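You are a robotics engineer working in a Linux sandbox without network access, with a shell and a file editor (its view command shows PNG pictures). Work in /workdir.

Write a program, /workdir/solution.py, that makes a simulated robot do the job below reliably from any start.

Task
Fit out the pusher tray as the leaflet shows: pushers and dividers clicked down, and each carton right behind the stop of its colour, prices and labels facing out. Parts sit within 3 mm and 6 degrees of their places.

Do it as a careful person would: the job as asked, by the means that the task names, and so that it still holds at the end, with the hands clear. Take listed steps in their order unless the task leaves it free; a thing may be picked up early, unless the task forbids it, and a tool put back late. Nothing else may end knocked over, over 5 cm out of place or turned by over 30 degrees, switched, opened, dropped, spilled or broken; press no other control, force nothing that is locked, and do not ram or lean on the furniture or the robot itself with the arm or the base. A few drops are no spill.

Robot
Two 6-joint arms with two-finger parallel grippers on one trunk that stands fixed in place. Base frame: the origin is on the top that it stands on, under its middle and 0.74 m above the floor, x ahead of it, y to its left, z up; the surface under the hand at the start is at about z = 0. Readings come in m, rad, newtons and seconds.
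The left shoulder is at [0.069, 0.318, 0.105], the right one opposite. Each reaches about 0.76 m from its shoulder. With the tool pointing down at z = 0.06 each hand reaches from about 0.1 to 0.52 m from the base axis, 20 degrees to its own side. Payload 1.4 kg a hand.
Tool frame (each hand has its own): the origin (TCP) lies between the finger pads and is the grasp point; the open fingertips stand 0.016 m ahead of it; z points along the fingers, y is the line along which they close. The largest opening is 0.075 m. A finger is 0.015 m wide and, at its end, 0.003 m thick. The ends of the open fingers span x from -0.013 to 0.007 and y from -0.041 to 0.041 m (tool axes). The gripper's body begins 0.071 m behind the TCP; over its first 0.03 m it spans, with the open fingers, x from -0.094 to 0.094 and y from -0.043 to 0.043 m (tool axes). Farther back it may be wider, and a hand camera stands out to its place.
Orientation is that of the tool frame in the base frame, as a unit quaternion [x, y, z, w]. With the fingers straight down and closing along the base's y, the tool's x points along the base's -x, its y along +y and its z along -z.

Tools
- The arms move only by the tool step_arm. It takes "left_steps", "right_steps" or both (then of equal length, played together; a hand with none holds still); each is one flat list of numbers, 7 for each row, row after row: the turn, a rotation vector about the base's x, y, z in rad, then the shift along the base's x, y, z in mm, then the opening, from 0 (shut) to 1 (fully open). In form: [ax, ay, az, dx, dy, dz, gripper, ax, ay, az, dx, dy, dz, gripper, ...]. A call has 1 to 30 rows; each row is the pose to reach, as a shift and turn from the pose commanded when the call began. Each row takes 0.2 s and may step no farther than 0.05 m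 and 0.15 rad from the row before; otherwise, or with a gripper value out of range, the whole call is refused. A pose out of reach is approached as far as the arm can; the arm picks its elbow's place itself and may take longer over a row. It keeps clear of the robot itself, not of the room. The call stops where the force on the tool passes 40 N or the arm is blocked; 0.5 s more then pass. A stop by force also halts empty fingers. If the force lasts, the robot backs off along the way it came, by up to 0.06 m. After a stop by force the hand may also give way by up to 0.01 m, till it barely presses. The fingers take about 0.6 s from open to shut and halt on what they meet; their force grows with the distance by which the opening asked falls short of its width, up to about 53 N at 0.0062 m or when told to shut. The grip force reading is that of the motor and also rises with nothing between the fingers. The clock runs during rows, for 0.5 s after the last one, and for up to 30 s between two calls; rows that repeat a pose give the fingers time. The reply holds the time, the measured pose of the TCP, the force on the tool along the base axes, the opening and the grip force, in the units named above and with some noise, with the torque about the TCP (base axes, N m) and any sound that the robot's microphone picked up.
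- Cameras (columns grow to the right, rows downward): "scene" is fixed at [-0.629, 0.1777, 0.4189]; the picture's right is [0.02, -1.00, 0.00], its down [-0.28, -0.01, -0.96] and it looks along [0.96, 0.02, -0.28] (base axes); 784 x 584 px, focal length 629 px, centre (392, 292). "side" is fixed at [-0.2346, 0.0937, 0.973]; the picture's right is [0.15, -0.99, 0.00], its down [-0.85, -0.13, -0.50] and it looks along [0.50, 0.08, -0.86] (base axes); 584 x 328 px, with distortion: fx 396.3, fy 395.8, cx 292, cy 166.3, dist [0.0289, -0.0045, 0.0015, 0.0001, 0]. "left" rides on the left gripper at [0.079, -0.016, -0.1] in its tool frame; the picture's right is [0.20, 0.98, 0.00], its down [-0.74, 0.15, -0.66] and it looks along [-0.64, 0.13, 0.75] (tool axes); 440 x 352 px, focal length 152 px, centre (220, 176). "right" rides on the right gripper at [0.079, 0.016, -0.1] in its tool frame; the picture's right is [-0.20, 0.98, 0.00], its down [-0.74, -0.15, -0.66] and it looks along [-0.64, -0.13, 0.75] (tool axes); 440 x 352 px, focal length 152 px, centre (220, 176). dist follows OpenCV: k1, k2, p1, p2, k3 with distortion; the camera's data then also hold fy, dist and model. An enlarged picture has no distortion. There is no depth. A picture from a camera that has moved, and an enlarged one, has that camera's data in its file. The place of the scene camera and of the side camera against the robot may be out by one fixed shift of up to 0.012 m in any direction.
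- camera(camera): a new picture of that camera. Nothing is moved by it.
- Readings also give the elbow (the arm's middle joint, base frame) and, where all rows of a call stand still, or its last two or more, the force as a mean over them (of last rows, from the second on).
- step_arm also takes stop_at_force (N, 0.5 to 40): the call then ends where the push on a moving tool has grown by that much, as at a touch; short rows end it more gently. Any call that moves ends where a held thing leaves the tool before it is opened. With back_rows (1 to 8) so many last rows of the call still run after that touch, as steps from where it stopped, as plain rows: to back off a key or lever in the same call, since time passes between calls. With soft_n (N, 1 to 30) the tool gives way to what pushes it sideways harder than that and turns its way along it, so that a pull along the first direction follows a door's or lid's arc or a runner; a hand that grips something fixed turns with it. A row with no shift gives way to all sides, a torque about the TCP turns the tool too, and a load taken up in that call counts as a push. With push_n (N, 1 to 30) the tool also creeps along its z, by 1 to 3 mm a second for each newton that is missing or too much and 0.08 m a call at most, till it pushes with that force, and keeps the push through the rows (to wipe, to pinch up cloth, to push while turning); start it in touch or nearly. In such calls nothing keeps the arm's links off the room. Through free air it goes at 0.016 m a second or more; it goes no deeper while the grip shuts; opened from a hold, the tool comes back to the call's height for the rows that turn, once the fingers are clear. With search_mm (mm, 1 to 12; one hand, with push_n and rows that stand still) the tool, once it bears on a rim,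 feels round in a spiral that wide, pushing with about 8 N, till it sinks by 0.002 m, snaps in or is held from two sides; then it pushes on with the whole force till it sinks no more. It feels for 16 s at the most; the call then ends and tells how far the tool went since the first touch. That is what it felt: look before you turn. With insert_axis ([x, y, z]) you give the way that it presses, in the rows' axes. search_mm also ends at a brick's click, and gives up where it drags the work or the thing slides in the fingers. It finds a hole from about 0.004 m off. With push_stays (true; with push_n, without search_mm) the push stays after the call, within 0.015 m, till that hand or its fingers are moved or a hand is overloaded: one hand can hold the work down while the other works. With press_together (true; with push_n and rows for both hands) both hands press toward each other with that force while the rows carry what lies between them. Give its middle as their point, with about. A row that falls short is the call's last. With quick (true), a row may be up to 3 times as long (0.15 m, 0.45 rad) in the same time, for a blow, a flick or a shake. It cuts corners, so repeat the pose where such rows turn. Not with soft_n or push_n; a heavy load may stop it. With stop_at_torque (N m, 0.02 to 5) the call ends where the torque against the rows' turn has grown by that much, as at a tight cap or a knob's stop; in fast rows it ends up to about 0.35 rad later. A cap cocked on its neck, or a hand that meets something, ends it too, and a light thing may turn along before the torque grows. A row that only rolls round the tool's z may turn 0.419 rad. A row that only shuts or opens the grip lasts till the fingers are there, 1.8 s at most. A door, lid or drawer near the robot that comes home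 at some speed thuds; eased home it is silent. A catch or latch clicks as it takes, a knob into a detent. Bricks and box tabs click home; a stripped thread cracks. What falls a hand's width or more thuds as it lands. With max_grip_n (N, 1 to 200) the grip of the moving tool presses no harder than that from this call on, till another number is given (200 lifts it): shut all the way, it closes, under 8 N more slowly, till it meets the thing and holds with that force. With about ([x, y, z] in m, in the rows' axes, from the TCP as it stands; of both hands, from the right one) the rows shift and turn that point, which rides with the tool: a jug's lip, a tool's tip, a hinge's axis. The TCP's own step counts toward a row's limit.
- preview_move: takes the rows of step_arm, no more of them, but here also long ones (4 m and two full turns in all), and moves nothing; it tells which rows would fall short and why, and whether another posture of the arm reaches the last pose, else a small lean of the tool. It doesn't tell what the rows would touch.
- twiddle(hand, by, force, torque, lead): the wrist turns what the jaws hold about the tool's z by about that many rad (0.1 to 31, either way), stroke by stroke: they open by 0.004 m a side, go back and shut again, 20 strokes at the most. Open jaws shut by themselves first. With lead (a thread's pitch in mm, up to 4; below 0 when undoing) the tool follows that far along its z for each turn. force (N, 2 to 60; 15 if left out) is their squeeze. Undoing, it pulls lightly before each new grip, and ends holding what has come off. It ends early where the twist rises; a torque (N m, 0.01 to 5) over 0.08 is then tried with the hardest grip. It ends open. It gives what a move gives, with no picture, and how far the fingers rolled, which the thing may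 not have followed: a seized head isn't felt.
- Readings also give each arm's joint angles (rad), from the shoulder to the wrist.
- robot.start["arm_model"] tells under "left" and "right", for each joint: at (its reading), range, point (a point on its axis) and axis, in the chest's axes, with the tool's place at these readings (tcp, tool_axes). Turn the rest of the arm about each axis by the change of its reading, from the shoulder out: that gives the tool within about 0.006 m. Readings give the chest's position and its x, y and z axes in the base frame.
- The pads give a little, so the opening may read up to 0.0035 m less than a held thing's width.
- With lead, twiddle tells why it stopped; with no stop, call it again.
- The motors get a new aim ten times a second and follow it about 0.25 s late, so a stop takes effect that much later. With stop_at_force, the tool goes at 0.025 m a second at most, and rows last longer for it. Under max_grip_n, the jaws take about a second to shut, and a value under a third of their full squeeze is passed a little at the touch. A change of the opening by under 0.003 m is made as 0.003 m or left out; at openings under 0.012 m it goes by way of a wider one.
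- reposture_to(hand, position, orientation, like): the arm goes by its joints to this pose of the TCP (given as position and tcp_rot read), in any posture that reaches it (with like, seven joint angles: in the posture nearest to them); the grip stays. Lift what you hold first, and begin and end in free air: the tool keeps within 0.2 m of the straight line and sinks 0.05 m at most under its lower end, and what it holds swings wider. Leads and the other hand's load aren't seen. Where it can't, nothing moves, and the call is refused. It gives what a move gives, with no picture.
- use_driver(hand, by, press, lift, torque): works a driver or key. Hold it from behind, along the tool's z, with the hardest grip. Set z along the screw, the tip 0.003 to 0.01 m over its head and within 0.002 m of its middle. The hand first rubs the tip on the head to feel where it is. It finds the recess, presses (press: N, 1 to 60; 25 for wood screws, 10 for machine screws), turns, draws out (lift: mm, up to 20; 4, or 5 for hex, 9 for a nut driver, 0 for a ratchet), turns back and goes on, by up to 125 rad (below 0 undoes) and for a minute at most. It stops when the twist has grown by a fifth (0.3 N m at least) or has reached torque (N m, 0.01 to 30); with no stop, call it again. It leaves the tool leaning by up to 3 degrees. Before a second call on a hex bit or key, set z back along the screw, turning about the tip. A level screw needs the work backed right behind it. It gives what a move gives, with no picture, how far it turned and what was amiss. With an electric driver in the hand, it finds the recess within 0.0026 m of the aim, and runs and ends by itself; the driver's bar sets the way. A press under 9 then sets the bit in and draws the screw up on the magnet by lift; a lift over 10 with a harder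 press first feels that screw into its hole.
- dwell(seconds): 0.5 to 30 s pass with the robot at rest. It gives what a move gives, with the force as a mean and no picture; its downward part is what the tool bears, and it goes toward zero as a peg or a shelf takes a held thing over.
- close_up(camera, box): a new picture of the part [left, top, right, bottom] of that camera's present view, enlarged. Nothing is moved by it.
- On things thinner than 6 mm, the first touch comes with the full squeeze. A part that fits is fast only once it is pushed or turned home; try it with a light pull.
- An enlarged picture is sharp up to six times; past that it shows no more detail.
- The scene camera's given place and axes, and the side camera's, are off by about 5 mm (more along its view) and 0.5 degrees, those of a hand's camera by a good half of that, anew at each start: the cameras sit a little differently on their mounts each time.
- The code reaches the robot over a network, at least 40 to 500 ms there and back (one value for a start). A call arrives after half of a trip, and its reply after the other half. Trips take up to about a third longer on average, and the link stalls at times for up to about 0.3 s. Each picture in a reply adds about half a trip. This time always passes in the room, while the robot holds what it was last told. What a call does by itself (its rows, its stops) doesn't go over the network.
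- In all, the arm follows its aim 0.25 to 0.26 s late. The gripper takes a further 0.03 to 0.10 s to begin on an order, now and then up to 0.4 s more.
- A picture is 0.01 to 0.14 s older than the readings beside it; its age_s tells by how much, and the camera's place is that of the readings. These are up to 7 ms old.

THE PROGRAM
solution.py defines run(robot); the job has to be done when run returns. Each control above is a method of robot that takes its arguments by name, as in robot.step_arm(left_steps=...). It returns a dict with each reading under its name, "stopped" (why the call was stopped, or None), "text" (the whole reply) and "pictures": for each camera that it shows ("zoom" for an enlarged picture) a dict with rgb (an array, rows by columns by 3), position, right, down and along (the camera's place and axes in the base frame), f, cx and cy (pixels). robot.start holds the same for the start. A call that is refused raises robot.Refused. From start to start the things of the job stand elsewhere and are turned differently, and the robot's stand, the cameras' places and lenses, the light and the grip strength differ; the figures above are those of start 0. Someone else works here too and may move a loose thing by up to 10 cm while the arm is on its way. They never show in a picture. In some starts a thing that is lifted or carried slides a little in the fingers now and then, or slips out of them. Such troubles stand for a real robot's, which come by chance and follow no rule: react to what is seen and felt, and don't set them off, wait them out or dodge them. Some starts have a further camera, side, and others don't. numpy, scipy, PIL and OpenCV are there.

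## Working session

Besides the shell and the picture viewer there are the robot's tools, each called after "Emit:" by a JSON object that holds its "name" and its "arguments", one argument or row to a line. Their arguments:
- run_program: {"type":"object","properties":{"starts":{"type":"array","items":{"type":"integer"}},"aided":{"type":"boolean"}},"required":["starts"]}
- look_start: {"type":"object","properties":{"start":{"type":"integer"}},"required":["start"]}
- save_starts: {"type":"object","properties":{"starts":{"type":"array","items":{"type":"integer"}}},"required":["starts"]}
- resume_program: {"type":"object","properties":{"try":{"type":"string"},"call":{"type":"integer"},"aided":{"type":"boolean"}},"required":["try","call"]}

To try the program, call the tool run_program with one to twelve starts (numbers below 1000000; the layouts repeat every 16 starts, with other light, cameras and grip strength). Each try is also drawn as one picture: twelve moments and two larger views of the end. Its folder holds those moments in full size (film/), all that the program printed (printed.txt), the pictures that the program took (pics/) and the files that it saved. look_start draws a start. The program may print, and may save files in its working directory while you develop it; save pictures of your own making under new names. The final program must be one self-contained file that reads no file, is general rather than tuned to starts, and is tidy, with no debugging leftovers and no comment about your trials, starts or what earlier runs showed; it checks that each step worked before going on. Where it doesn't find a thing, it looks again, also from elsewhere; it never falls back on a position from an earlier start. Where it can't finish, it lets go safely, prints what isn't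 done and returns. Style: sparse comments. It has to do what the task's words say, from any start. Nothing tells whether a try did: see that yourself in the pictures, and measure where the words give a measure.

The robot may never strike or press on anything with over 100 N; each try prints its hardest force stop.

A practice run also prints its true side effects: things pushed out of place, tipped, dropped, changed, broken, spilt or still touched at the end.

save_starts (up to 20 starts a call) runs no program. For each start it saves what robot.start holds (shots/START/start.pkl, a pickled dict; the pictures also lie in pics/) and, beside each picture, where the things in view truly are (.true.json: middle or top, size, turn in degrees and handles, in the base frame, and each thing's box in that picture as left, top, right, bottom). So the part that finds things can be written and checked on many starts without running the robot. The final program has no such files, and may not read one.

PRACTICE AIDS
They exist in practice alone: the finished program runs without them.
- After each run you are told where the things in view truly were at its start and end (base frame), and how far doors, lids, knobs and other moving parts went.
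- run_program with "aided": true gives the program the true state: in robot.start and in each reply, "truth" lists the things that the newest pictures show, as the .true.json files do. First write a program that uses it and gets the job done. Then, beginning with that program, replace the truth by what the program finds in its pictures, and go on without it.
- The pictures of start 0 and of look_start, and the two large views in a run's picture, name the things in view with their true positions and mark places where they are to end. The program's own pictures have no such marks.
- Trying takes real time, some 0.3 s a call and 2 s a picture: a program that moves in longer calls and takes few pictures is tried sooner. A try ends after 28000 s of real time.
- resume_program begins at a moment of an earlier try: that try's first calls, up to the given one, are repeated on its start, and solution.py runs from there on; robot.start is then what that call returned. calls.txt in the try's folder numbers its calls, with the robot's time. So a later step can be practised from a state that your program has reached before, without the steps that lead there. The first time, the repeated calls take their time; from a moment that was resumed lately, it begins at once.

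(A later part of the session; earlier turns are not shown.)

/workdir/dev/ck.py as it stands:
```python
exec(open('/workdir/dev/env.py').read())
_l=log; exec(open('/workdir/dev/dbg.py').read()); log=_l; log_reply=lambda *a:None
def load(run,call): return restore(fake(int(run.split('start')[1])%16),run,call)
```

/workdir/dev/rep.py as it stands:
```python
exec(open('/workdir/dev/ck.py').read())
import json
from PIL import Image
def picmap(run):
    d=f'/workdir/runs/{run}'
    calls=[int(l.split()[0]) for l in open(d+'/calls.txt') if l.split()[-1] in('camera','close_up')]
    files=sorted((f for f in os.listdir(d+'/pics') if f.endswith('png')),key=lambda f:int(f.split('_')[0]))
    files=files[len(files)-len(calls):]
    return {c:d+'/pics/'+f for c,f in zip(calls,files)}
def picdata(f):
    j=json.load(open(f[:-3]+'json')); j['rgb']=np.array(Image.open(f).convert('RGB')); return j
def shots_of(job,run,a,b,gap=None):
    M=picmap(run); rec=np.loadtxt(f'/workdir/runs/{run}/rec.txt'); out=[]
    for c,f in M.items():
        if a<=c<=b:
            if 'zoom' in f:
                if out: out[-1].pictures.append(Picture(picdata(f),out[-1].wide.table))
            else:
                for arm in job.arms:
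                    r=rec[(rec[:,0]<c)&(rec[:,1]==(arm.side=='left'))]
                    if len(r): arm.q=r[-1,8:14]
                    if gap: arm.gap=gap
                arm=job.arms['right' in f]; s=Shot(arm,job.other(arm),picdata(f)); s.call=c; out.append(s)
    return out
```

```bash
cd /workdir; sed -n '/w52/,$p' runs/028_start76/log.txt | head -50; sed -n '/w52/,$p' runs/028_start73/log.txt | head -14; ls runs/028_start67/fits | tail -5; ls runs/028_start76/fits | tail -6; ls runs/028_start67/film; grep -l "w52 t90" runs/02*/log.txt runs/01*/log.txt
```

```text
2905 c637 STEP divider [581.  234.3   7.7] 14.0 l[11,3,26 w52 t90]air r[0,-29,41 w3 t30]table l[0,27,42 w3 t15] 0
2915 c641    confirm divider 0.93 119 [-1.1  2.1 -1.   0.2 -0.2  0. ]
2921 c642    settle 0 [-2.5 -0.6 -6.7 -0.4 -0.9  0.3] 3.0
2927 c643    creep [ 0.4 -0.2 -1.7] [-0.  -0.3 -0. ] [-1.7  0.2  0.3]
2933 c644    shut gap 5.0 [-3.   1.5  0.8]
2939 c646 TROUBLE the left hand did not get hold of the divider
2939 c646 CK
2946 c647 STEP divider [581.  234.3   7.7] 13.9 l[11,43,26 w52 t90]air r[0,0,42 w3 t0]table l[0,27,42 w3 t15] 0
2955 c651    confirm divider 0.90 136 [ 1.8 -0.4 16.3  0.1  0.1 -0.3]
2966 c653    settle 1 [ 0.7 -0.2  2.5  0.3  0.3 -0.2] 1.1
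2972 c654    creep [0.7 0.7 0.6] [-0.2 -0.3 -0.1] [ 0.9 -0.9 -1. ]
2979 c655    shut gap 5.2 [2.5 0.3 0.1]
2986 c657 TROUBLE the left hand did not get hold of the divider
2986 c657 CK
2993 c658 STEP divider [581.  234.3   7.7] 14.0 l[10,5,26 w52 t90]air r[0,-27,42 w3 t15]table l[0,27,42 w3 t15] 0
3001 c662    confirm divider 0.21 107 [ 3.  -2.4 16.7 -3.7  0.3  0.6]
3001 c662 TROUBLE the divider is not where it was
3001 c662 CK
3024 c675 find 0 divider ('0.87', 340, array([564.6, 215. ,   7.7]), array([ 1. ,  0. , -0.1]))
3024 c675 refine divider [ 0.   0.2  0.1 -0.   0.   0. ] 9
3024 c675 TROUBLE no way was found to fit the next part
3024 c675 CK
3050 c687 find 0 divider ('0.79', 312, array([565. , 215.8,   7.7]), array([ 1. ,  0. , -0.1]))
3050 c687 refine divider [ 0.  -0.3  0.1  0.4 -0.  -0. ] 9
3050 c687 TROUBLE no way was found to fit the next part
3050 c687 END 343 MB 83 s cpu
1896 c447 STEP divider [666.3 296.3   7.7] 14.4 l[8,8,26 w52 t90]air r[0,-25,42 w3 t0]table l[0,-27,42 w3 t15] 0
1908 c451    confirm divider 0.86 132 [-0.5  2.4 -0.9  0.3 -0.1 -0.1]
1916 c452    settle 0 [-3.8  0.7 -0.8 -0.2 -0.6  0.5] 2.6
1923 c453    creep [ 2.6 -1.4  4.8] [-0.1 -0.5  0.5] [-3.  -0.8 -1.2]
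1930 c454    settle 0 [ 0.5 -0.4  1.3  0.   0.   0.1] 0.8
1930 c454    creep [ 0.1 -0.7 -1.2] [0.  0.  0.1] [-0.5  0.4 -0.6]
1935 c455    shut gap 51.2 [-1.6  0.   0.2]
1952 c459    grip 0.29 186 [-1.  -0.3  3.1  0.6 -0.6 -0.2] gap 51.2
1952 c459 CK
1953 c459 STEP divider held 10.8 l[11,8,26 w52 t90]air r[0,-25,42 w3 t0]table l[0,-27,42 w3 t15] 0
1974 c461    settle 0 [-0.2  2.2 -0.1 -0.6  0.4 -0. ] 2.8
1977 c463    grip 0.38 139 [-0.8  0.2  3.1  0.6  0.3 -0.4] gap 51.2
1991 c466    offered 0.64 129 [-7.6 -4.7 -2.7  0.3  0.8 -0.4]
2000 c467    settle 0 [ 0.3  1.3  1.3 -0.1  0.   0.3] 1.7
0862_grip166.jpg
0862_tray165.jpg
0883_confirm167.jpg
0894_confirm168.jpg
0911_confirm169.jpg
0618_tray90.jpg
0624_grip93.jpg
0624_tray92.jpg
0641_confirm94.jpg
0651_confirm95.jpg
0662_confirm96.jpg
00_0s.png
01_55s.png
02_117s.png
03_234s.png
04_415s.png
05_652s.png
06_953s.png
07_1177s.png
08_1461s.png
09_1897s.png
10_2334s.png
11_2841s.png
runs/026_start41/log.txt
runs/027_start54/log.txt
runs/028_start67/log.txt
runs/028_start73/log.txt
runs/028_start76/log.txt
```

```bash
cd /workdir; python3 -c "
import cv2,numpy as np
a=[cv2.imread(f) for f in ['runs/028_start76/fits/0641_confirm94.jpg','runs/028_start76/fits/0651_confirm95.jpg','runs/028_start67/fits/0883_confirm167.jpg']]
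cv2.imwrite('/tmp/v.jpg',np.vstack(a))"; grep -A8 "STEP.*\] [0-9.]* .\[[-0-9,]* w52 t90" runs/026_start41/log.txt runs/027_start54/log.txt | cut -c1-200 | head -40; cat shots/12/pics/*scene*.true.json | python3 -c "
import json,sys
for t in json.load(sys.stdin):
    if 'ivider' in t['name']: print(t)"
```

```text
runs/026_start41/log.txt:1103 c482 STEP divider [667.1 299.6   7.7] 15.1 l[8,8,26 w52 t90]air r[0,-27,42 w3 t15]table l[0,27,42 w3 t15] 0
runs/026_start41/log.txt-1109 c486    confirm divider 0.84 141 [-0.1  1.6  0.6  0.  -0.1  0.1]
runs/026_start41/log.txt-1114 c487    settle 0 [-1.8 -0.2  1.2 -0.1 -0.3  0.3] 2.2
runs/026_start41/log.txt-1118 c488    creep [-0.2 -0.9  2.4] [-0.1 -0.1  0.1] lag [-0.2 -0.9  2.4] [-5.2 -1.2 -0.8]
runs/026_start41/log.txt-1122 c489    shut gap 5.2 [-1.5 -0.7  0. ]
runs/026_start41/log.txt-1126 c491 TROUBLE the left hand did not get hold of the divider
runs/026_start41/log.txt-1126 c491 CK
runs/026_start41/log.txt:1132 c492 STEP divider [667.1 299.6   7.7] 15.7 l[8,48,26 w52 t90]air r[0,0,42 w3 t0]table l[0,-27,42 w3 t15] 0
runs/026_start41/log.txt-1138 c496    confirm divider 0.87 141 [ 2.6 -2.5 21.7 -0.3 -0.1  0.3]
runs/026_start41/log.txt-1142 c497    settle 0 [ 3.3 -0.1  2.   0.2  0.2 -0.3] 1.7
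runs/026_start41/log.txt-1146 c498    creep [-0.8  0.2  4.4] [-0.2 -0.3  0.1] lag [-0.8  0.2  4.4] [-3.  -0.4 -0.6]
runs/026_start41/log.txt-1148 c499    creep [3.  0.5 9. ] [-0.6 -0.7  0.5] lag [ 2.6  0.6 11.6] [ 0.4 -0.5  1.1]
runs/026_start41/log.txt-1150 c500    creep [-0.4  0.1 -1. ] [ 0.1 -0.  -0.1] lag [1.  0.5 7. ] [-2.  -0.3  0.7]
runs/026_start41/log.txt-1152 c501    shut gap 51.4 [-2.9 -2.1 -0.2]
runs/026_start41/log.txt-1164 c505    grip 0.37 165 [-0.8 -0.6  1.9  0.  -0.2  0.1] gap 51.4
runs/026_start41/log.txt-1164 c505 CK
--
runs/027_start54/log.txt: 909 c390 STEP divider [616.9 239.6   2.9] 12.6 l[8,8,26 w52 t90]air r[0,-25,42 w3 t0] 0
runs/027_start54/log.txt- 926 c394    confirm divider 0.65 151 [-6.6 -5.5 -2.8  1.  -0.4 -0.2]
runs/027_start54/log.txt- 926 c394    review divider 0.20 21 3.9
runs/027_start54/log.txt- 926 c394    review divider 0.35 43 5.8
runs/027_start54/log.txt- 926 c394    review divider 0.11 15 0.8
runs/027_start54/log.txt- 930 c395    settle 0 [-0.7 -0.3  0.6 -0.  -0.3 -0.2] 1.0
runs/027_start54/log.txt- 934 c396    creep [ 0.1 -1.1  5.4] [-0.4 -0.7  0.2] lag [ 0.1 -1.1  5.4] [-0.6 -0.2 -0.4]
runs/027_start54/log.txt- 935 c397    creep [ 1.8 -0.3  8.2] [-0.3 -0.6  0.2] lag [ 1.9 -1.  11.4] [-1.3 -0.5  0.2]
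runs/027_start54/log.txt- 937 c398    creep [-1.6 -0.7 -0.4] [ 0.2 -0.1  0. ] lag [-0.2 -1.5  7.6] [-1.9 -0.7  0.2]Traceback (most recent call last):
  File "<string>", line 4, in <module>
    if 'ivider' in t['name']: print(t)
                   ~^^^^^^^^
TypeError: string indices must be integers, not 'str'
```

View /tmp/v.jpg

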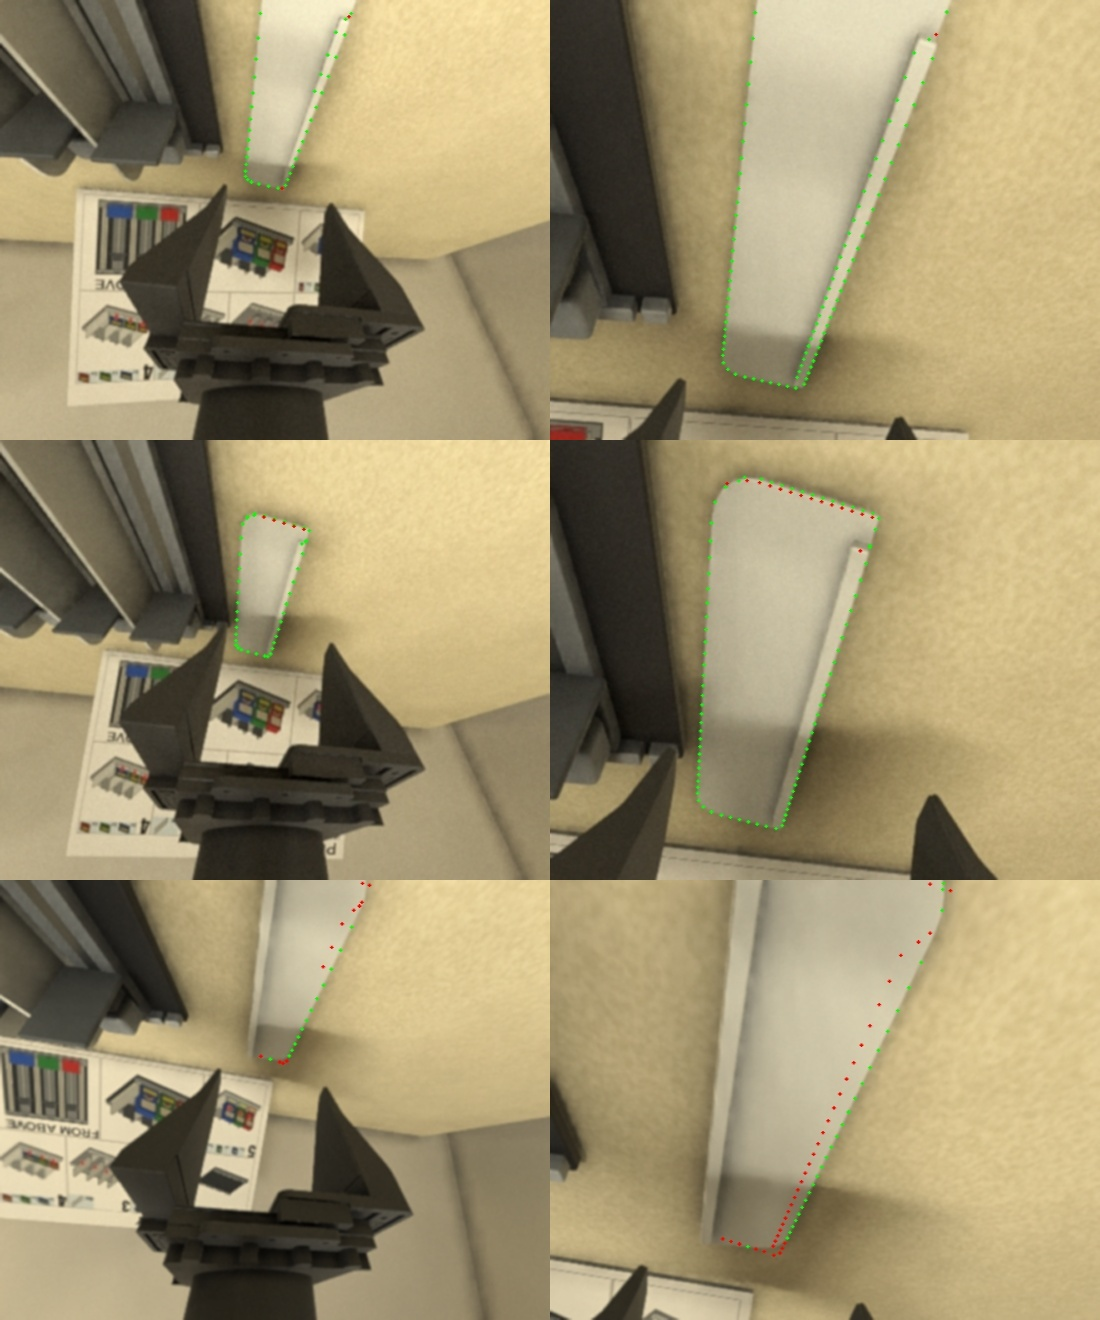

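```bash
cd /workdir; cat src/52_survey.py; grep -n "lookalikes" src/*.py; sed -n '/^def best_fit/,/^$/p;/^def nearby/,/^$/p;/^def belief/,/^$/p' src/*.py
```

```text
# ---------------------------------------------------------------- finding the things

def nearby(T, step, heights=(0,)):
    return [shift(x, y, z) @ T for x, y in itertools.product((0, -step, step), repeat=2) for z in heights]


@lru_cache
def assembly(seats):
    """The tray as one shape with the parts of these seats."""
    return Shape(TRAY.solids + [Solid(place(seat.at, s.corners) / MM, s.bevel / MM, s.rgb)
                                for seat in seats for s in seat.kind.shape.solids])


def best_fit(views, shape, starts, prior, reach):
    """The best of several fits in the first view, refined in all; prior gives the belief for each start."""
    T = max((Fit(views[:1], shape, S, prior(S), np.geomspace(reach, 1, 5), 9) for S in starts), key=lambda fit: fit.score).T
    return Fit(views, shape, T, prior(T), (2.5, 2, 1.5, 1, 0.7))


class Survey(World):
    """Finds the things and keeps track of them with the hand cameras."""

    def __init__(self, robot):
        super().__init__(robot)
        self.lookouts = {arm: lookouts(arm) for arm in self.arms}
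        self.sightings = []

    def shoot(self, arm):
        return Shot(arm, self.other(arm), self.robot.camera(camera=arm.side)['pictures'][arm.side])

    def outlook(self, space, P, need, earlier=(), normal=None):
        """The free posture, unlike the earlier ones, that best shows the points; and how well it shows each.

        With a normal, the points are on a face that is to be seen squarely."""
        arm, Q = space.arm, self.lookouts[space.arm]
        C = arm.camera(Q)
        worth = sharpness(C, P) * (1 if normal is None else (unit(C[:, None, :3, 3] - P) @ normal) ** 2)
        bias = np.exp(-0.06 * np.abs(Q - arm.q) @ (2, 1, 1, 1, 1, 0.5))
        for q in earlier:
            bias *= 1 - np.exp(-np.sum((C - arm.camera(q))[:, :3, 3] ** 2, 1) / 0.16 ** 2 - np.sum((Q - q) ** 2, 1) / 1.6 ** 2)
        gain, best = bias * (worth @ need), (0, None, None)
        for i in np.argsort(-gain)[:200]:
            if gain[i] > 1.1 * best[0] and space.clearance(Q[i, None], arm.gap)[0] > 0.022:
                to = P - C[i, :3, 3]
                depth = cast(space.obstacles + arm.body(Q[i], arm.gap), C[i, :3, 3], unit(to))[0]
                shown = worth[i] * (depth > np.linalg.norm(to, axis=1) - 0.025)
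                if bias[i] * (shown @ need) > best[0]:
                    best = bias[i] * (shown @ need), Q[i], shown
        return best[1:]

    def tour(self, arm, P, most, enough=0.0, earlier=()):
        """Yields shots of the points from several sides, until they have been seen well enough."""
        self.park(self.other(arm))
        self.ascend(arm)
        need, earlier = np.ones(len(P)), list(earlier)
        for _ in range(most):
            q, shown = self.outlook(self.space(arm), P, need / need.mean(), earlier)
            if q is None or need.mean() < enough:
                return
            earlier.append(q)
            try:
                self.travel(arm, q, None if arm.load else OPEN)
            except NoWay:
                continue
            need *= 1 - 0.6 * shown
            yield self.shoot(arm)

    def scan(self, P, most):
        """Shots of a part of the table, each arm taking the points nearer to it."""
        far, shots = cdist(P, [arm.foot for arm in self.arms]), []
        for k in (1, 0):
            mine = (far.argmin(1) == k) & (far.min(1) > 0.1)
            for shot in self.tour(self.arms[k], P[mine], most, 0.1) if mine.sum() > 2 else ():
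                for u in (0.25, 0.75):
                    shot.enlarge(shot.wide.size * (u, 0.25), shot.wide.size / 2)
                shots.append(shot)
        return shots

    def inspect(self, P, count, earlier=()):
        """Close shots of one thing."""
        shots = []
        for arm in sorted(self.arms, key=lambda arm: np.linalg.norm(arm.foot - P.mean(0)) + bool(arm.load)):
            for shot in self.tour(arm, P, count - len(shots), earlier=[s.q for s in earlier if s.arm is arm]):
                shot.enlarge_on(P)
                shots.append(shot)
            if len(shots) == count:
                break
        return shots

    def rise(self):
        for arm in self.arms:
            T = arm.tool()
            lifted = arm.joints(frame((*T[:2, 3], max(T[2, 3], 0.165)), T[:3, :3]))
            lifted[3] = min(lifted[3], 1.5)
            arm.move([lifted, np.array([arm.q[0], -0.62, 1.95, 1.42, PI / 2, 0])])

    def lock_on(self, shot, T, spread):
        """Fits the tray in a shot whose camera may be turned by that much."""
        C, grid = shot.C, np.arange(-3, 4) * 2 * DEG
        starts = [C @ turn(a, b) @ inv(C) @ T for a in grid for b in grid if np.hypot(a, b) < spread + DEG]
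        return best_fit(shot.views([]), TRAY, starts, lambda S: belief(S, 0.02, 0.01, 0.05, 0.05), 7)

    def tray_in(self, shot):
        area = np.mgrid[-0.1:0.7:0.05, -0.5:0.7:0.05].reshape(2, -1).T
        guesses = Evidence([shot], [], area).guesses(TRAY_KIND, 6)
        fits = [Fit(shot.views([])[:1], TRAY, S, belief(S, 0.03, 0.02, 0.08, 0.1), (16, 11, 8, 5, 3, 2, 1), 10)
                for T in guesses for S in (T @ turn(z=k * PI / 2) for k in range(4))]
        fits = [self.lock_on(shot, fit.T, 2 * DEG) for fit in sorted(fits, key=lambda fit: -fit.score)[:4]]
        return [fit for fit in fits if fit.seen > 70]

    def find_tray(self):
        fits = []
        for arm, heading in itertools.product(self.arms, (0, -0.8, -0.4, 0.6, -1.3)):
            self.travel(arm, np.array([heading * np.sign(arm.foot[1]), -0.3, 1.75, 1.43, PI / 2, 0]))
            fits += self.tray_in(self.shoot(arm))
            best = max(fits, key=lambda fit: fit.score, default=None)
            log('tray?', arm.side, heading, best and (round(best.score, 2), round(best.seen), best.T[:3, 3] * 1e3))  #D
            if best and best.score > (0.6 if heading == 0 else 0.5):
                self.tray.spot = Spot(TRAY_KIND.settled(best.T))
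                return arm
        raise Trouble('the tray was not found')

    def calibrate(self, arm):
        good, P = 0, place(self.tray.T, [(x, y, 0.022) for x in (-0.1, 0, 0.1) for y in (-0.09, 0.085)])
        for shot in self.tour(arm, P, 14):
            shot.enlarge_on(place(self.tray.T, TRAY.corners * 1.1))
            fit = self.lock_on(shot, self.tray.T, (6, 6, 4, 2, 2, 2)[good] * DEG)
            log('tray', arm.side, round(fit.score, 2), round(fit.seen), offset(self.tray.T, fit.T) * U)  #D
            if fit.score > 0.4 and fit.seen > 100:
                good += 1
                self.sightings.append(Sighting(shot, self.tray.spot, fit))
                adjust(self.arms, self.sightings)
                self.bounds = [(self.tray.T, WALL), (self.tray.T, LEAFLET_ZONE)]
            if good == 6:
                return
        if good < 3:
            raise Trouble(f'the {arm.side} camera does not make out the tray')

    def fixed(self):
        return [t for t in self.things if t.clicked]

    def tray_moved(self, T):
        spot = Spot(TRAY_KIND.settled(T))
        for thing in self.things:
            if thing.seat or thing is self.tray:
                thing.spot = spot

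    def tray_seen(self, shot, order=1):
        """The tray as fitted to a shot, beginning with its first or its last picture."""
        T, fixed = self.tray.T, self.fixed()
        views, shape = shot.views(self.scene(self.tray, *fixed))[::order], assembly(tuple(t.seat for t in fixed))
        fit = best_fit(views, shape, nearby(T, 3 * MM), lambda S: belief(S, 0.004, 0.003, 0.01, 0.01), 3.5)
        if fit.score < 0.5:
            starts = [S @ turn(z=a * DEG) for S in nearby(T, 8 * MM) for a in (-3, 0, 3)]
            fit = max(fit, best_fit(views, shape, starts, lambda S: belief(S, 0.008, 0.003, 0.01, 0.04), 6), key=lambda f: f.score)
        log('   tray', shot.arm.side, '%.2f' % fit.score, round(fit.seen), offset(T, fit.T) * U)  #D
        keep('tray', shot, fit)  #D
        return fit

    def tray_fit(self, shot):
        """Where the tray is for the hand that took the shot. If it isn't there, it is searched for."""
        T, fit = self.tray.T, self.tray_seen(shot)
        if fit.score < 0.36:
            self.seek_tray(Kind('tray', assembly(tuple(t.seat for t in self.fixed())), ['dark', 'grey'], rests=UPRIGHT))
            raise Trouble('the tray was not where it had been')
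        if np.linalg.norm((fit.T - T)[:2, 3]) > 4 * MM or abs(yaw_of(inv(T) @ fit.T)) > 0.9 * DEG:
            self.tray_moved(fit.T)
        self.sightings.append(Sighting(shot, self.tray.spot, fit))
        return fit.T

    def aligned(self, shots, T):
        """Those of the shots that show the tray well, with their cameras shifted so that it is at T."""
        fits = [self.tray_seen(shot, -1) for shot in shots]
        for shot, fit in zip(shots, fits):
            shot.correction = T @ inv(fit.T) @ shot.correction
        return [shot for shot, fit in zip(shots, fits) if fit.score > 0.45]

    def seek_tray(self, kind):
        P = self.area()
        P = P[np.linalg.norm(P - self.tray.T[:3, 3], axis=1) < 0.2]
        shots, others = self.scan(self.unhidden(P), 3), self.scene(self.tray, *(t for t in self.things if t.seat))
        guesses = Evidence(shots, others + self.bounds[:1], P).guesses(kind, 8, yaw_of(self.tray.T) + np.arange(-42, 43, 3) * DEG)
        best = max((Match(kind, T, shots, others) for T in [self.tray.T] + guesses), key=lambda match: match.score)
        log('   tray again', '%.2f' % best.score, offset(self.tray.T, best.T) * U)  #D
        if best.score > 0.4:
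            self.tray_moved(best.T)

    def adopt(self, thing, match):
        self.sightings = [s for s in self.sightings if s.spot is not thing.spot]
        thing.leave(Spot(match.T))
        self.sightings += [Sighting(shot, thing.spot, fit) for shot, fit in match.fits.items()
                           if fit.score > 0.4 and thing is not self.leaflet]

    def vacant(self, kind, T):
        P = place(T, kind.shape.points)
        return all((t.shape.distance(place(inv(t.T), P)) < (3 * MM if t.kind is kind else -2 * MM)).mean() < 0.3
                   for t in self.things if t.T is not None)

    def best_match(self, kind, evidence, shots, count, fallen):
        def guesses():
            if kind in STOP_KINDS.values() and self.holder.spot:
                pockets = np.array([self.holder.T @ shift(x, 0, 0.012) for x in POCKETS])
                yield pockets[evidence.support(evidence.field(kind), kind, pockets).argmax()]
            if kind is LEAFLET_KIND:
                yield from evidence.guesses(kind, 10, yaw_of(self.tray.T) + np.arange(-14, 15, 2) * DEG)
            else:
                yield from evidence.guesses(kind, count)
            if fallen:
                yield from evidence.askew(kind, count // 2)

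        def consider(T):
            match = Match(kind, T, shots, self.scene(), 14 if kind is LEAFLET_KIND else 8)
            if self.vacant(kind, match.T):
                matches.append(match)
                matches.sort(key=lambda match: -match.score)
            return match.score > 0.64 and match in matches

        matches = []
        any(map(consider, guesses()))
        for match, F in itertools.product(matches[:4 * fallen], kind.lookalikes):
            consider(kind.settled(match.T @ F))
            if not kind.at_rest(match.T):
                consider(match.T @ F)
        best = matches and matches[0]
        rng = np.random.default_rng(count)
        for k in range(30 if best and fallen and best.score < 0.64 else 1 if best else 0):
            T = best.T @ nudge(rng.normal(size=6) * np.repeat((0.003, 0.003 / kind.shape.radius), 3) * (k > 0))
            best = max(best, Match(kind, T, shots, self.scene(), 4), key=lambda match: match.score)
        return best

    def missing(self):
        return [t for t in self.things if t.T is None]

    def lost(self):
        """The missing things that are yet to be searched for."""
        return [t for t in self.missing() if t is not self.leaflet and not t.given_up]

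    def forget(self, things):
        for thing in things:
            thing.leave(None)

    def find(self, shots, P):
        """Searches the shots for the missing things, round the points. What is doubtful gets a closer look."""
        sought = self.missing()
        for attempt in range(4):
            if not self.missing() or not shots:
                break
            evidence, failed = Evidence(shots, self.scene() + self.bounds[:1], P), set()
            for thing in self.missing():
                fallen = thing.last is not None
                match = thing.kind not in failed and self.best_match(thing.kind, evidence, shots, 12 + 10 * attempt, fallen)
                sure = 0.3 if thing is self.leaflet else 0.55
                if match and attempt and 0.2 < match.score < sure:
                    closer = self.inspect(place(match.T, thing.shape.corners), 2)
                    match = Match(thing.kind, match.T, closer or shots, self.scene())
                    shots, sure = shots + closer, min(sure, 0.45) if attempt > fallen else sure
                log('find', attempt, thing.name, match and ('%.2f' % match.score, round(match.seen), match.T[:3, 3] * 1e3, match.T[2, :3]))  #D
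                if match and match.score > sure:
                    self.adopt(thing, match)
                    evidence.explain(match.T, thing.shape)
                else:
                    failed.add(thing.kind)
        adjust(self.arms, self.sightings)
        for thing in sought:
            if thing.spot:
                self.refine(thing, shots)
        adjust(self.arms, self.sightings)
        if self.leaflet.spot:
            self.bounds[1] = self.leaflet.T, LEAFLET_BULK

    def refine(self, thing, shots):
        """Fits a found thing once more, and tells its front from its back."""
        closer, others = [], self.scene(thing)
        for _ in range(4):
            T = Match(thing.kind, thing.T, shots + closer, others, 4).T
            flip, margin = facing(thing.kind, T, shots + closer, others) if thing.kind.marks else (np.eye(4), 9)
            log('refine', thing.name, offset(thing.T, T) * U, round(margin, 1))  #D
            if margin > 3.5:
                break
            closer += self.inspect(place(T, thing.shape.corners), 2, closer)
        self.adopt(thing, Match(thing.kind, T @ flip, shots + closer, others, 3))

    def area(self):
        """Points over the part of the table that the things may stand on."""
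        grid = np.mgrid[-0.46:0.55:0.05, -0.27:0.36:0.05, 0.03:0.04].reshape(3, -1).T
        return place(self.bounds[0][0], grid)

    def unhidden(self, P):
        T, shape = self.bounds[1]
        return P[shape.distance(place(inv(T), P)) > -0.03]

    def survey(self):
        self.rise()
        first = self.find_tray()
        self.bounds = [(self.tray.T, WALL), (self.tray.T, LEAFLET_ZONE)]
        for arm in (first, self.other(first)):
            self.calibrate(arm)
        self.find(self.scan(self.unhidden(self.area()), 12), self.area())
        known = self.scene(self.leaflet) + [(frame(arm.foot), ARM_FOOT) for arm in self.arms]
        self.table = ConvexHull(np.vstack([place(T, shape.corners)[:, :2] for T, shape in known]))
        self.floor = 0.0

    def review(self, shots, things):
        """Forgets those of the things that the shots should show and don't. Tells whether there were any."""
        gone = []
        for thing in things:
            match = Match(thing.kind, thing.T, shots, self.scene(thing), 6, 2)
            log('   review', thing.name, '%.2f' % match.score, round(match.seen), '%.1f' % (1e3 * thing.kind.distance(thing.T, match.T)))  #D
            if match.seen > 60 and (match.score < 0.25 or match.score > 0.5 and thing.kind.distance(thing.T, match.T) > 0.014):
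                gone.append(thing)
        self.forget(gone)
        return bool(gone)

    def loose(self, P=None, reach=0.0):
        """The things that rest outside the tray; all, or those near the points."""
        return [t for t in self.things[2:] if t.spot and not t.seat
                and (P is None or t.shape.distance(place(inv(t.T), P)).min() < reach)]

    def seek(self):
        """Looks for the missing things round where they last were, then farther and farther."""
        for reach in (0.13, 0.26, 2.0):
            lost = self.lost()
            if not lost:
                return
            P = self.area()
            if all(t.last is not None for t in lost):
                P = P[cdist(P[:, :2], [place(t.last, t.shape.middle)[:2] for t in lost]).min(1) < reach]
            shots = self.scan(self.unhidden(P), 3 + len(P) // 25) if len(P) else []
            if shots:
                self.review(shots, self.loose(P, 0.03))
                self.find(shots, P)
        for thing in self.missing():
            thing.given_up = True


src/42_kinds.py:42:        self.lookalikes = [half_turns[a] for a in 'xyz' if a not in axes]
src/52_survey.py:220:        for match, F in itertools.product(matches[:4 * fallen], kind.lookalikes):
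def belief(T, across, up, tilt, spin):
    """A prior about T with spreads in the base's axes: sideways, upward, tilting and turning."""
    R = np.kron(np.eye(2), T[:3, :3])
    return T, R.T @ np.diag(1 / np.array([across, across, up, tilt, tilt, spin]) ** 2) @ R

def nearby(T, step, heights=(0,)):
    return [shift(x, y, z) @ T for x, y in itertools.product((0, -step, step), repeat=2) for z in heights]

def best_fit(views, shape, starts, prior, reach):
    """The best of several fits in the first view, refined in all; prior gives the belief for each start."""
    T = max((Fit(views[:1], shape, S, prior(S), np.geomspace(reach, 1, 5), 9) for S in starts), key=lambda fit: fit.score).T
    return Fit(views, shape, T, prior(T), (2.5, 2, 1.5, 1, 0.7))
```

```bash
cd /workdir; grep -h "find.*divider" runs/028_start67/log.txt runs/028_start76/log.txt runs/028_start73/log.txt | head -20; cat dev/t70.py; sed -n '/c24[0-9] /p;/c25[0-9] /p;/c26[0-9] /p' runs/028_start74/log.txt | cut -c1-220 | head -30;  grep -n "carton" runs/028_start79/log.txt | sed -n '/STEP/,$p' | cut -c1-200 | head -40
```

```text
 259 c147 find 0 divider ('0.65', 326, array([657.7, 191.6,   0. ]), array([0., 0., 1.]))
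 261 c147 find 0 divider ('0.68', 369, array([544.4, 165.8,   0. ]), array([0., 0., 1.]))
 265 c147 find 0 divider ('0.63', 262, array([666.3, 313.7,   0. ]), array([0., 0., 1.]))
 271 c147 find 0 divider ('0.57', 297, array([579.7, 230.6,   7.7]), array([ 1. ,  0. , -0.1]))
4939 c907 find 0 divider ('0.77', 320, array([561.8, 204.3,   7.7]), array([ 1. ,  0. , -0.1]))
 223 c146 find 0 divider ('0.70', 337, array([661.8, 421.8,   0. ]), array([0., 0., 1.]))
 224 c146 find 0 divider ('0.89', 459, array([580.1, 235.5,   7.7]), array([ 1. ,  0. , -0.1]))
 225 c146 find 0 divider ('0.74', 391, array([615. , 236.2,   0. ]), array([0., 0., 1.]))
 225 c146 find 0 divider ('0.68', 318, array([619.6, 304. ,   0. ]), array([0., 0., 1.]))
3024 c675 find 0 divider ('0.87', 340, array([564.6, 215. ,   7.7]), array([ 1. ,  0. , -0.1]))
3050 c687 find 0 divider ('0.79', 312, array([565. , 215.8,   7.7]), array([ 1. ,  0. , -0.1]))
 217 c143 find 0 divider ('0.76', 331, array([723.1, 312.9,   0. ]), array([0., 0., 1.]))
 218 c143 find 0 divider ('0.77', 390, array([591.5, 208.8,   0. ]), array([0., 0., 1.]))
 219 c143 find 0 divider ('0.66', 390, array([667.2, 298.6,   7.7]), array([ 1. ,  0. , -0.1]))
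 220 c143 find 0 divider ('0.66', 255, array([617.3, 235.3,   0. ]), array([0., 0., 1.]))
exec(open('/workdir/dev/rep.py').read())
import time
job=load(sys.argv[1],int(sys.argv[2]))
for t in job.things: t.failures=[]; t.given_up=False; t.doubts=0
t=[t for t in job.things if t.arm][0]; arm=t.arm
seats=next(filter(None, map(job.free, STAGES)), [])
c,steps,_=Planner(job,t,[s for s in seats if s.kind is t.kind]).search(); print(c,show(steps))
_,g,X,how=steps[0]
T=shift(z=.04)@X@inv(t.grip)
q=job.ladder(arm,T,arm.gap)[-1]
def mv(w,o=None): print(np.array(w)/DEG, job.space(arm).clearance(np.array(w),arm.gap)*1e3, job.space(arm).height(np.array(w))*1e3)
arm.move=mv; t0=time.time(); print(arm.aim/DEG)
try: job.travel(arm,q)
except Trouble as e: print(e)
print(time.time()-t0)
 649 c243    grip 0.58 59 [ 0.2 -1.5 -0.1 -0.1  0.5  0.1] gap 25.1
 649 c243 CK
 649 c243 STEP pusher held 0.6 r[-1,69,27 w25 t29] 0
 656 c243 TROUBLE no free way for the right arm
 656 c243 CK
 671 c244 STEP pusher held 0.6 r[-1,69,27 w25 t29] 0
 678 c244 TROUBLE no free way for the right arm
 678 c244 CK
 697 c245 STEP pusher held 3.1 r[-1,69,27 w25 t29] 0
 703 c245 TROUBLE no free way for the right arm
 703 c245 CK
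 720 c246 STEP pusher held 3.1 r[-1,69,27 w25 t29] 0
 727 c246 TROUBLE no free way for the right arm
 727 c246 CK
 752 c247 STEP pusher held 5.0 r[-1,69,27 w25 t29]table r[0,65,28 w25 t0] 0
 799 c251    grip 0.65 51 [ 0.2  0.2 -0.3 -0.1 -0.7  0.1] gap 25.1
 815 c252    settle 0 [-1.3  0.8  0.1 -0.4 -0.1  0.1] 1.8
 823 c253    creep [-2.3 -1.5 -0.8] [-0.5 -0.3  0.7] [ 0.1  0.6 -0.7]
 850 c258 CK
 850 c258 STEP pusher [ 145.2 -153.6    0. ] 0.9 r[0,65,28 w25 t0] 0
 872 c263    confirm pusher 0.81 112 [-1.2  0.5 -1.6 -0.3 -0.4  0. ]
 872 c263    review blue carton 0.00 0 0.0
 872 c263    review pusher 0.00 0 0.0
 880 c264    settle 0 [ 1.7 -1.4  0.6  0.8  0.1 -0.2] 2.2
 889 c265    creep [-1.9 -1.6 -1.7] [1.1 0.2 0.3] [-0.2  0.9 -0.7]
 901 c266    settle 0 [-0.5 -0.3 -0.3  0.4 -0.1  0.3] 0.6
 901 c266    creep [ 0.1 -0.6  0.3] [ 0.4 -0.1  0.3] [-0.2  0.3  0.2]
 906 c267    shut gap 25.1 [1.2 0.6 0.8]
392:2678 c631 STEP red carton [136.2  26.3   0. ] 0.3 l[-0,0,56 w30 t0] 0
393:2689 c635    confirm red carton 0.89 97 [ 1.4 -2.3  2.  -1.5 -0.3 -0.6]
394:2689 c635    review green carton 0.12 30 1.1
395:2689 c635    review blue carton 0.01 1 3.1
401:2723 c642 STEP red carton held 0.2 l[-3,-0,55 w30 t1] 0
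431:2855 c681    seated? red carton 0.59 0.59 91 [-0.7 -0.3  0.2  0.   0.5 -1.4]
433:2857 c682 STEP green carton [185.4 143.5   0. ] 0.3 l[-0,0,56 w30 t0] 0
434:2870 c687    confirm green carton 0.62 98 [ 1.1  0.   0.7 -0.3 -0.2 -0.1]
435:2870 c687    review blue carton 0.15 29 3.8
441:2900 c694 STEP green carton held 0.1 l[-3,0,55 w30 t2] 0
469:3036 c733    seated? green carton 0.61 0.61 110 [ 0.  -1.  -0.2 -0.1  0.1  0.2]
471:3037 c734 STEP blue carton [ 75.4 136.4   0. ] 1.0 l[9,0,85 w30 t0] 0
472:3050 c738    confirm blue carton 0.63 113 [-1.4 -0.4  3.2 -0.1 -0.  -0.1]
478:3080 c745 STEP blue carton held 0.5 l[6,1,85 w30 t2] 0
489:3117 c758 STEP blue carton held 3.0 l[7,1,85 w30 t2] 0
500:3168 c773 STEP blue carton held 3.3 l[7,1,86 w30 t2]table l[-0,0,56 w30 t0] 0
504:3254 c808 find 0 blue carton ('0.83', 308, array([ 242.6, -156.4,   15. ]), array([0., 1., 0.]))
505:3254 c808 refine blue carton [0.4 0.  0.1 0.  0.4 0. ] 25.3
506:3258 c808 STEP blue carton [194.1 -73.6  15. ] 6.0 r[0,7,81 w60 t60]table l[-0,0,56 w30 t0] 0
507:3278 c813    confirm blue carton 0.95 135 [-1.1 -0.2 -2.9  0.2  0.  -0.3]
515:3316 c822 STEP blue carton held 3.7 r[-0,8,84 w60 t60]table l[-0,0,56 w30 t0] 0
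518:3338 c826 STEP blue carton held 3.4 r[1,14,99 w60 t32]table l[-0,0,56 w30 t0] 0
523:3385 c837 STEP blue carton [187.4  -8.4  -0. ] 0.3 l[-0,0,56 w30 t0] 0
524:3401 c843    confirm blue carton 0.13 124 [-2.7  0.9  0.4 -0.2 -0.1 -3.1]
525:3401 c843 TROUBLE the blue carton is not where it was
527:3461 c874 find 0 blue carton ('0.85', 311, array([155.2,  39.9,  15. ]), array([-0.,  1.,  0.]))
528:3461 c874 refine blue carton [-0.5  0.  -0.  -0.   0.   0. ] 43.2
529:3465 c874 STEP blue carton [217.6 -32.6  15. ] 5.9 l[0,7,81 w60 t60]table l[-0,0,56 w30 t0] 0
530:3474 c878    confirm blue carton 0.87 138 [-2.   1.9 -0.9  0.3  0.3  1. ]
```

```bash
cd /workdir; sed -n '472,545p' runs/028_start79/log.txt | cut -c1-220; cat dev/rep.py; time python3 dev/t70.py 028_start74 243
```

```text
3050 c738    confirm blue carton 0.63 113 [-1.4 -0.4  3.2 -0.1 -0.  -0.1]
3056 c739    settle 0 [ 1.8  1.  -0.4 -0.3  0.4 -0. ] 2.1
3061 c740    creep [1.1 1.4 0. ] [-0.1  0.9 -0.2] [ 0.1 -0.6 -1.1]
3066 c741    shut gap 29.1 [-0.1 -1.   0.2]
3080 c745    grip 0.60 99 [ 3.   0.6  0.1 -0.3  2.  -0.1] gap 29.1
3080 c745 CK
3080 c745 STEP blue carton held 0.5 l[6,1,85 w30 t2] 0
3102 c751    tray left 0.66 486 [ 0.  -0.8 -1.7 -0.8 -0.3  0. ]
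3104 c753    tray right 0.75 212 [ 0.1  0.3  1.  -0.7  0.2 -0.2]
3104 c753    grip 0.63 162 [-1.2  0.3  0.1  0.7 -0.1  0.1] gap 29.1
3104 c753    facing True 10.2
3108 c754    reply left [-2.8  0.6 -3.6] None  left hand out of reach, approached as far as the arm can: row 5 (row 5: the arm would meet the other arm; short by 0.004 m and 0.035 rad)
3108 c754 TROUBLE the left arm did not get to the end of its move
3108 c754 CK
3112 c756    reply left [-0.7 -0.6 -3.5] None  left hand out of reach, approached as far as the arm can: row 1 (row 1: joint 4 at its end (1 is at the shoulder); short by 0.009 m and 0.017 rad)
3112 c756 TROUBLE the left arm did not get to the end of its move
3112 c756 CK
3117 c758 STEP blue carton held 3.0 l[7,1,85 w30 t2] 0
3149 c766    tray left 0.66 493 [ 1.5 -0.9 -2.  -0.7 -0.6 -0.1]
3152 c768    tray right 0.74 199 [ 0.2  0.4  1.8 -0.6  0.3 -0.2]
3152 c768    grip 0.61 178 [ 0.5 -0.1 -0.7  0.1 -0.  -0.3] gap 29.1
3152 c768    facing True 9.0
3155 c769    reply left [-2.4 -0.1 -3.2] None  left hand out of reach, approached as far as the arm can: row 5 (row 5: the arm would meet the other arm; short by 0.004 m and 0.052 rad)
3155 c769 TROUBLE the left arm did not get to the end of its move
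3155 c769 CK
3160 c771    reply left [ 0.6 -0.5 -3. ] None  left hand out of reach, approached as far as the arm can: row 7 (row 7: joint 4 at its end (1 is at the shoulder); short by 0.018 m and 0.07 rad)
3160 c771 TROUBLE the left arm did not get to the end of its move
3160 c771 CK
3168 c773 STEP blue carton held 3.3 l[7,1,86 w30 t2]table l[-0,0,56 w30 t0] 0
3195 c777    reply left [-0.9  0.4 -0.4] stopped in row 13 (left hand): the held thing left the tool; the commanded pose is now the measured one  
3195 c777 TROUBLE the left arm did not get to the end of its move
3195 c777 CK
3254 c808 find 0 blue carton ('0.83', 308, array([ 242.6, -156.4,   15. ]), array([0., 1., 0.]))
3254 c808 refine blue carton [0.4 0.  0.1 0.  0.4 0. ] 25.3
3258 c808 STEP blue carton [194.1 -73.6  15. ] 6.0 r[0,7,81 w60 t60]table l[-0,0,56 w30 t0] 0
3278 c813    confirm blue carton 0.95 135 [-1.1 -0.2 -2.9  0.2  0.  -0.3]
3288 c815    settle 1 [ 2.3 -0.1 -3.7  0.2 -0.8  0.2] 4.0
3293 c816    creep [-1.3 -3.6 -1.6] [-0.4 -0.1  0.6] [ 0.6 -0.5 -0.5]
3298 c817    settle 0 [ 1.5  0.6 -1.5  0.1 -0.4  0.2] 2.1
3298 c817    creep [ 0.5 -2.1  0.6] [ 0.1 -0.4  0.2] [-0.8  0.6 -0.6]
3301 c818    shut gap 58.5 [ 0.7  0.1 -0.3]
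3314 c822    grip 0.81 166 [ 2.6  0.  -1.8  0.2  0.1 -0.3] gap 58.5
3314 c822 CK
3316 c822 STEP blue carton held 3.7 r[-0,8,84 w60 t60]table l[-0,0,56 w30 t0] 0
3336 c826    grip 0.72 127 [ 10.1  -0.8 -12.3   0.1 -28.   -0.1] gap 58.5
3336 c826 CK
3338 c826 STEP blue carton held 3.4 r[1,14,99 w60 t32]table l[-0,0,56 w30 t0] 0
3354 c830    grip 0.73 136 [0.6 0.3 0.4 0.  0.1 0. ] gap 58.5
3364 c831    settle 0 [-3.2 -1.6  1.7  1.  -0.6  0.2] 4.7
3370 c832    creep [-0.5 -1.1 -0.6] [ 0.3 -0.1 -0.1] [-0.6 -1.4 -0.3]
3385 c837 CK
3385 c837 STEP blue carton [187.4  -8.4  -0. ] 0.3 l[-0,0,56 w30 t0] 0
3401 c843    confirm blue carton 0.13 124 [-2.7  0.9  0.4 -0.2 -0.1 -3.1]
3401 c843 TROUBLE the blue carton is not where it was
3401 c843 CK
3461 c874 find 0 blue carton ('0.85', 311, array([155.2,  39.9,  15. ]), array([-0.,  1.,  0.]))
3461 c874 refine blue carton [-0.5  0.  -0.  -0.   0.   0. ] 43.2
3465 c874 STEP blue carton [217.6 -32.6  15. ] 5.9 l[0,7,81 w60 t60]table l[-0,0,56 w30 t0] 0
3474 c878    confirm blue carton 0.87 138 [-2.   1.9 -0.9  0.3  0.3  1. ]
3485 c880    settle 1 [ 3.4 -0.1 -0.6 -0.5  0.9  0.4] 3.3
3490 c881    creep [-1.7  3.5 -2.6] [-0.5  0.7  0.1] [-0.4  0.2 -0.5]
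3495 c882    settle 0 [ 2.5 -0.3  0.1 -0.1  0.5 -0.1] 2.2
3495 c882    creep [-1.6  1.4 -1.4] [-0.1  0.5 -0.1] [ 0.3 -0.5 -0.5]
3498 c883    shut gap 58.5 [ 0.6  0.  -0.5]
3508 c885    reply left [ 0.4  0.  -1.6] stopped in row 8 (left hand): the held thing left the tool; the commanded pose is now the measured one  
3508 c885 TROUBLE the left arm did not get to the end of its move
3508 c885 END 296 MB 110 s cpu
exec(open('/workdir/dev/ck.py').read())
import json
from PIL import Image
def picmap(run):
    d=f'/workdir/runs/{run}'
    calls=[int(l.split()[0]) for l in open(d+'/calls.txt') if l.split()[-1] in('camera','close_up')]
    files=sorted((f for f in os.listdir(d+'/pics') if f.endswith('png')),key=lambda f:int(f.split('_')[0]))
    files=files[len(files)-len(calls):]
    return {c:d+'/pics/'+f for c,f in zip(calls,files)}
def picdata(f):
    j=json.load(open(f[:-3]+'json')); j['rgb']=np.array(Image.open(f).convert('RGB')); return j
def shots_of(job,run,a,b,gap=None):
    M=picmap(run); rec=np.loadtxt(f'/workdir/runs/{run}/rec.txt'); out=[]
    for c,f in M.items():
        if a<=c<=b:
            if 'zoom' in f:
                if out: out[-1].pictures.append(Picture(picdata(f),out[-1].wide.table))
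            else:
                for arm in job.arms:
                    r=rec[(rec[:,0]<c)&(rec[:,1]==(arm.side=='left'))]
                    if len(r): arm.q=r[-1,8:14]
                    if gap: arm.gap=gap
                arm=job.arms['right' in f]; s=Shot(arm,job.other(arm),picdata(f)); s.call=c; out.append(s)
    return out
0.6479539731132768 r[-1,69,27 w25 t29]
[129.4 -24.1 114.3  63.4  74.7 -24.9]
no free way for the right arm
6.825962066650391
real	0m7.577s
user	0m7.734s
sys	0m0.060s
```

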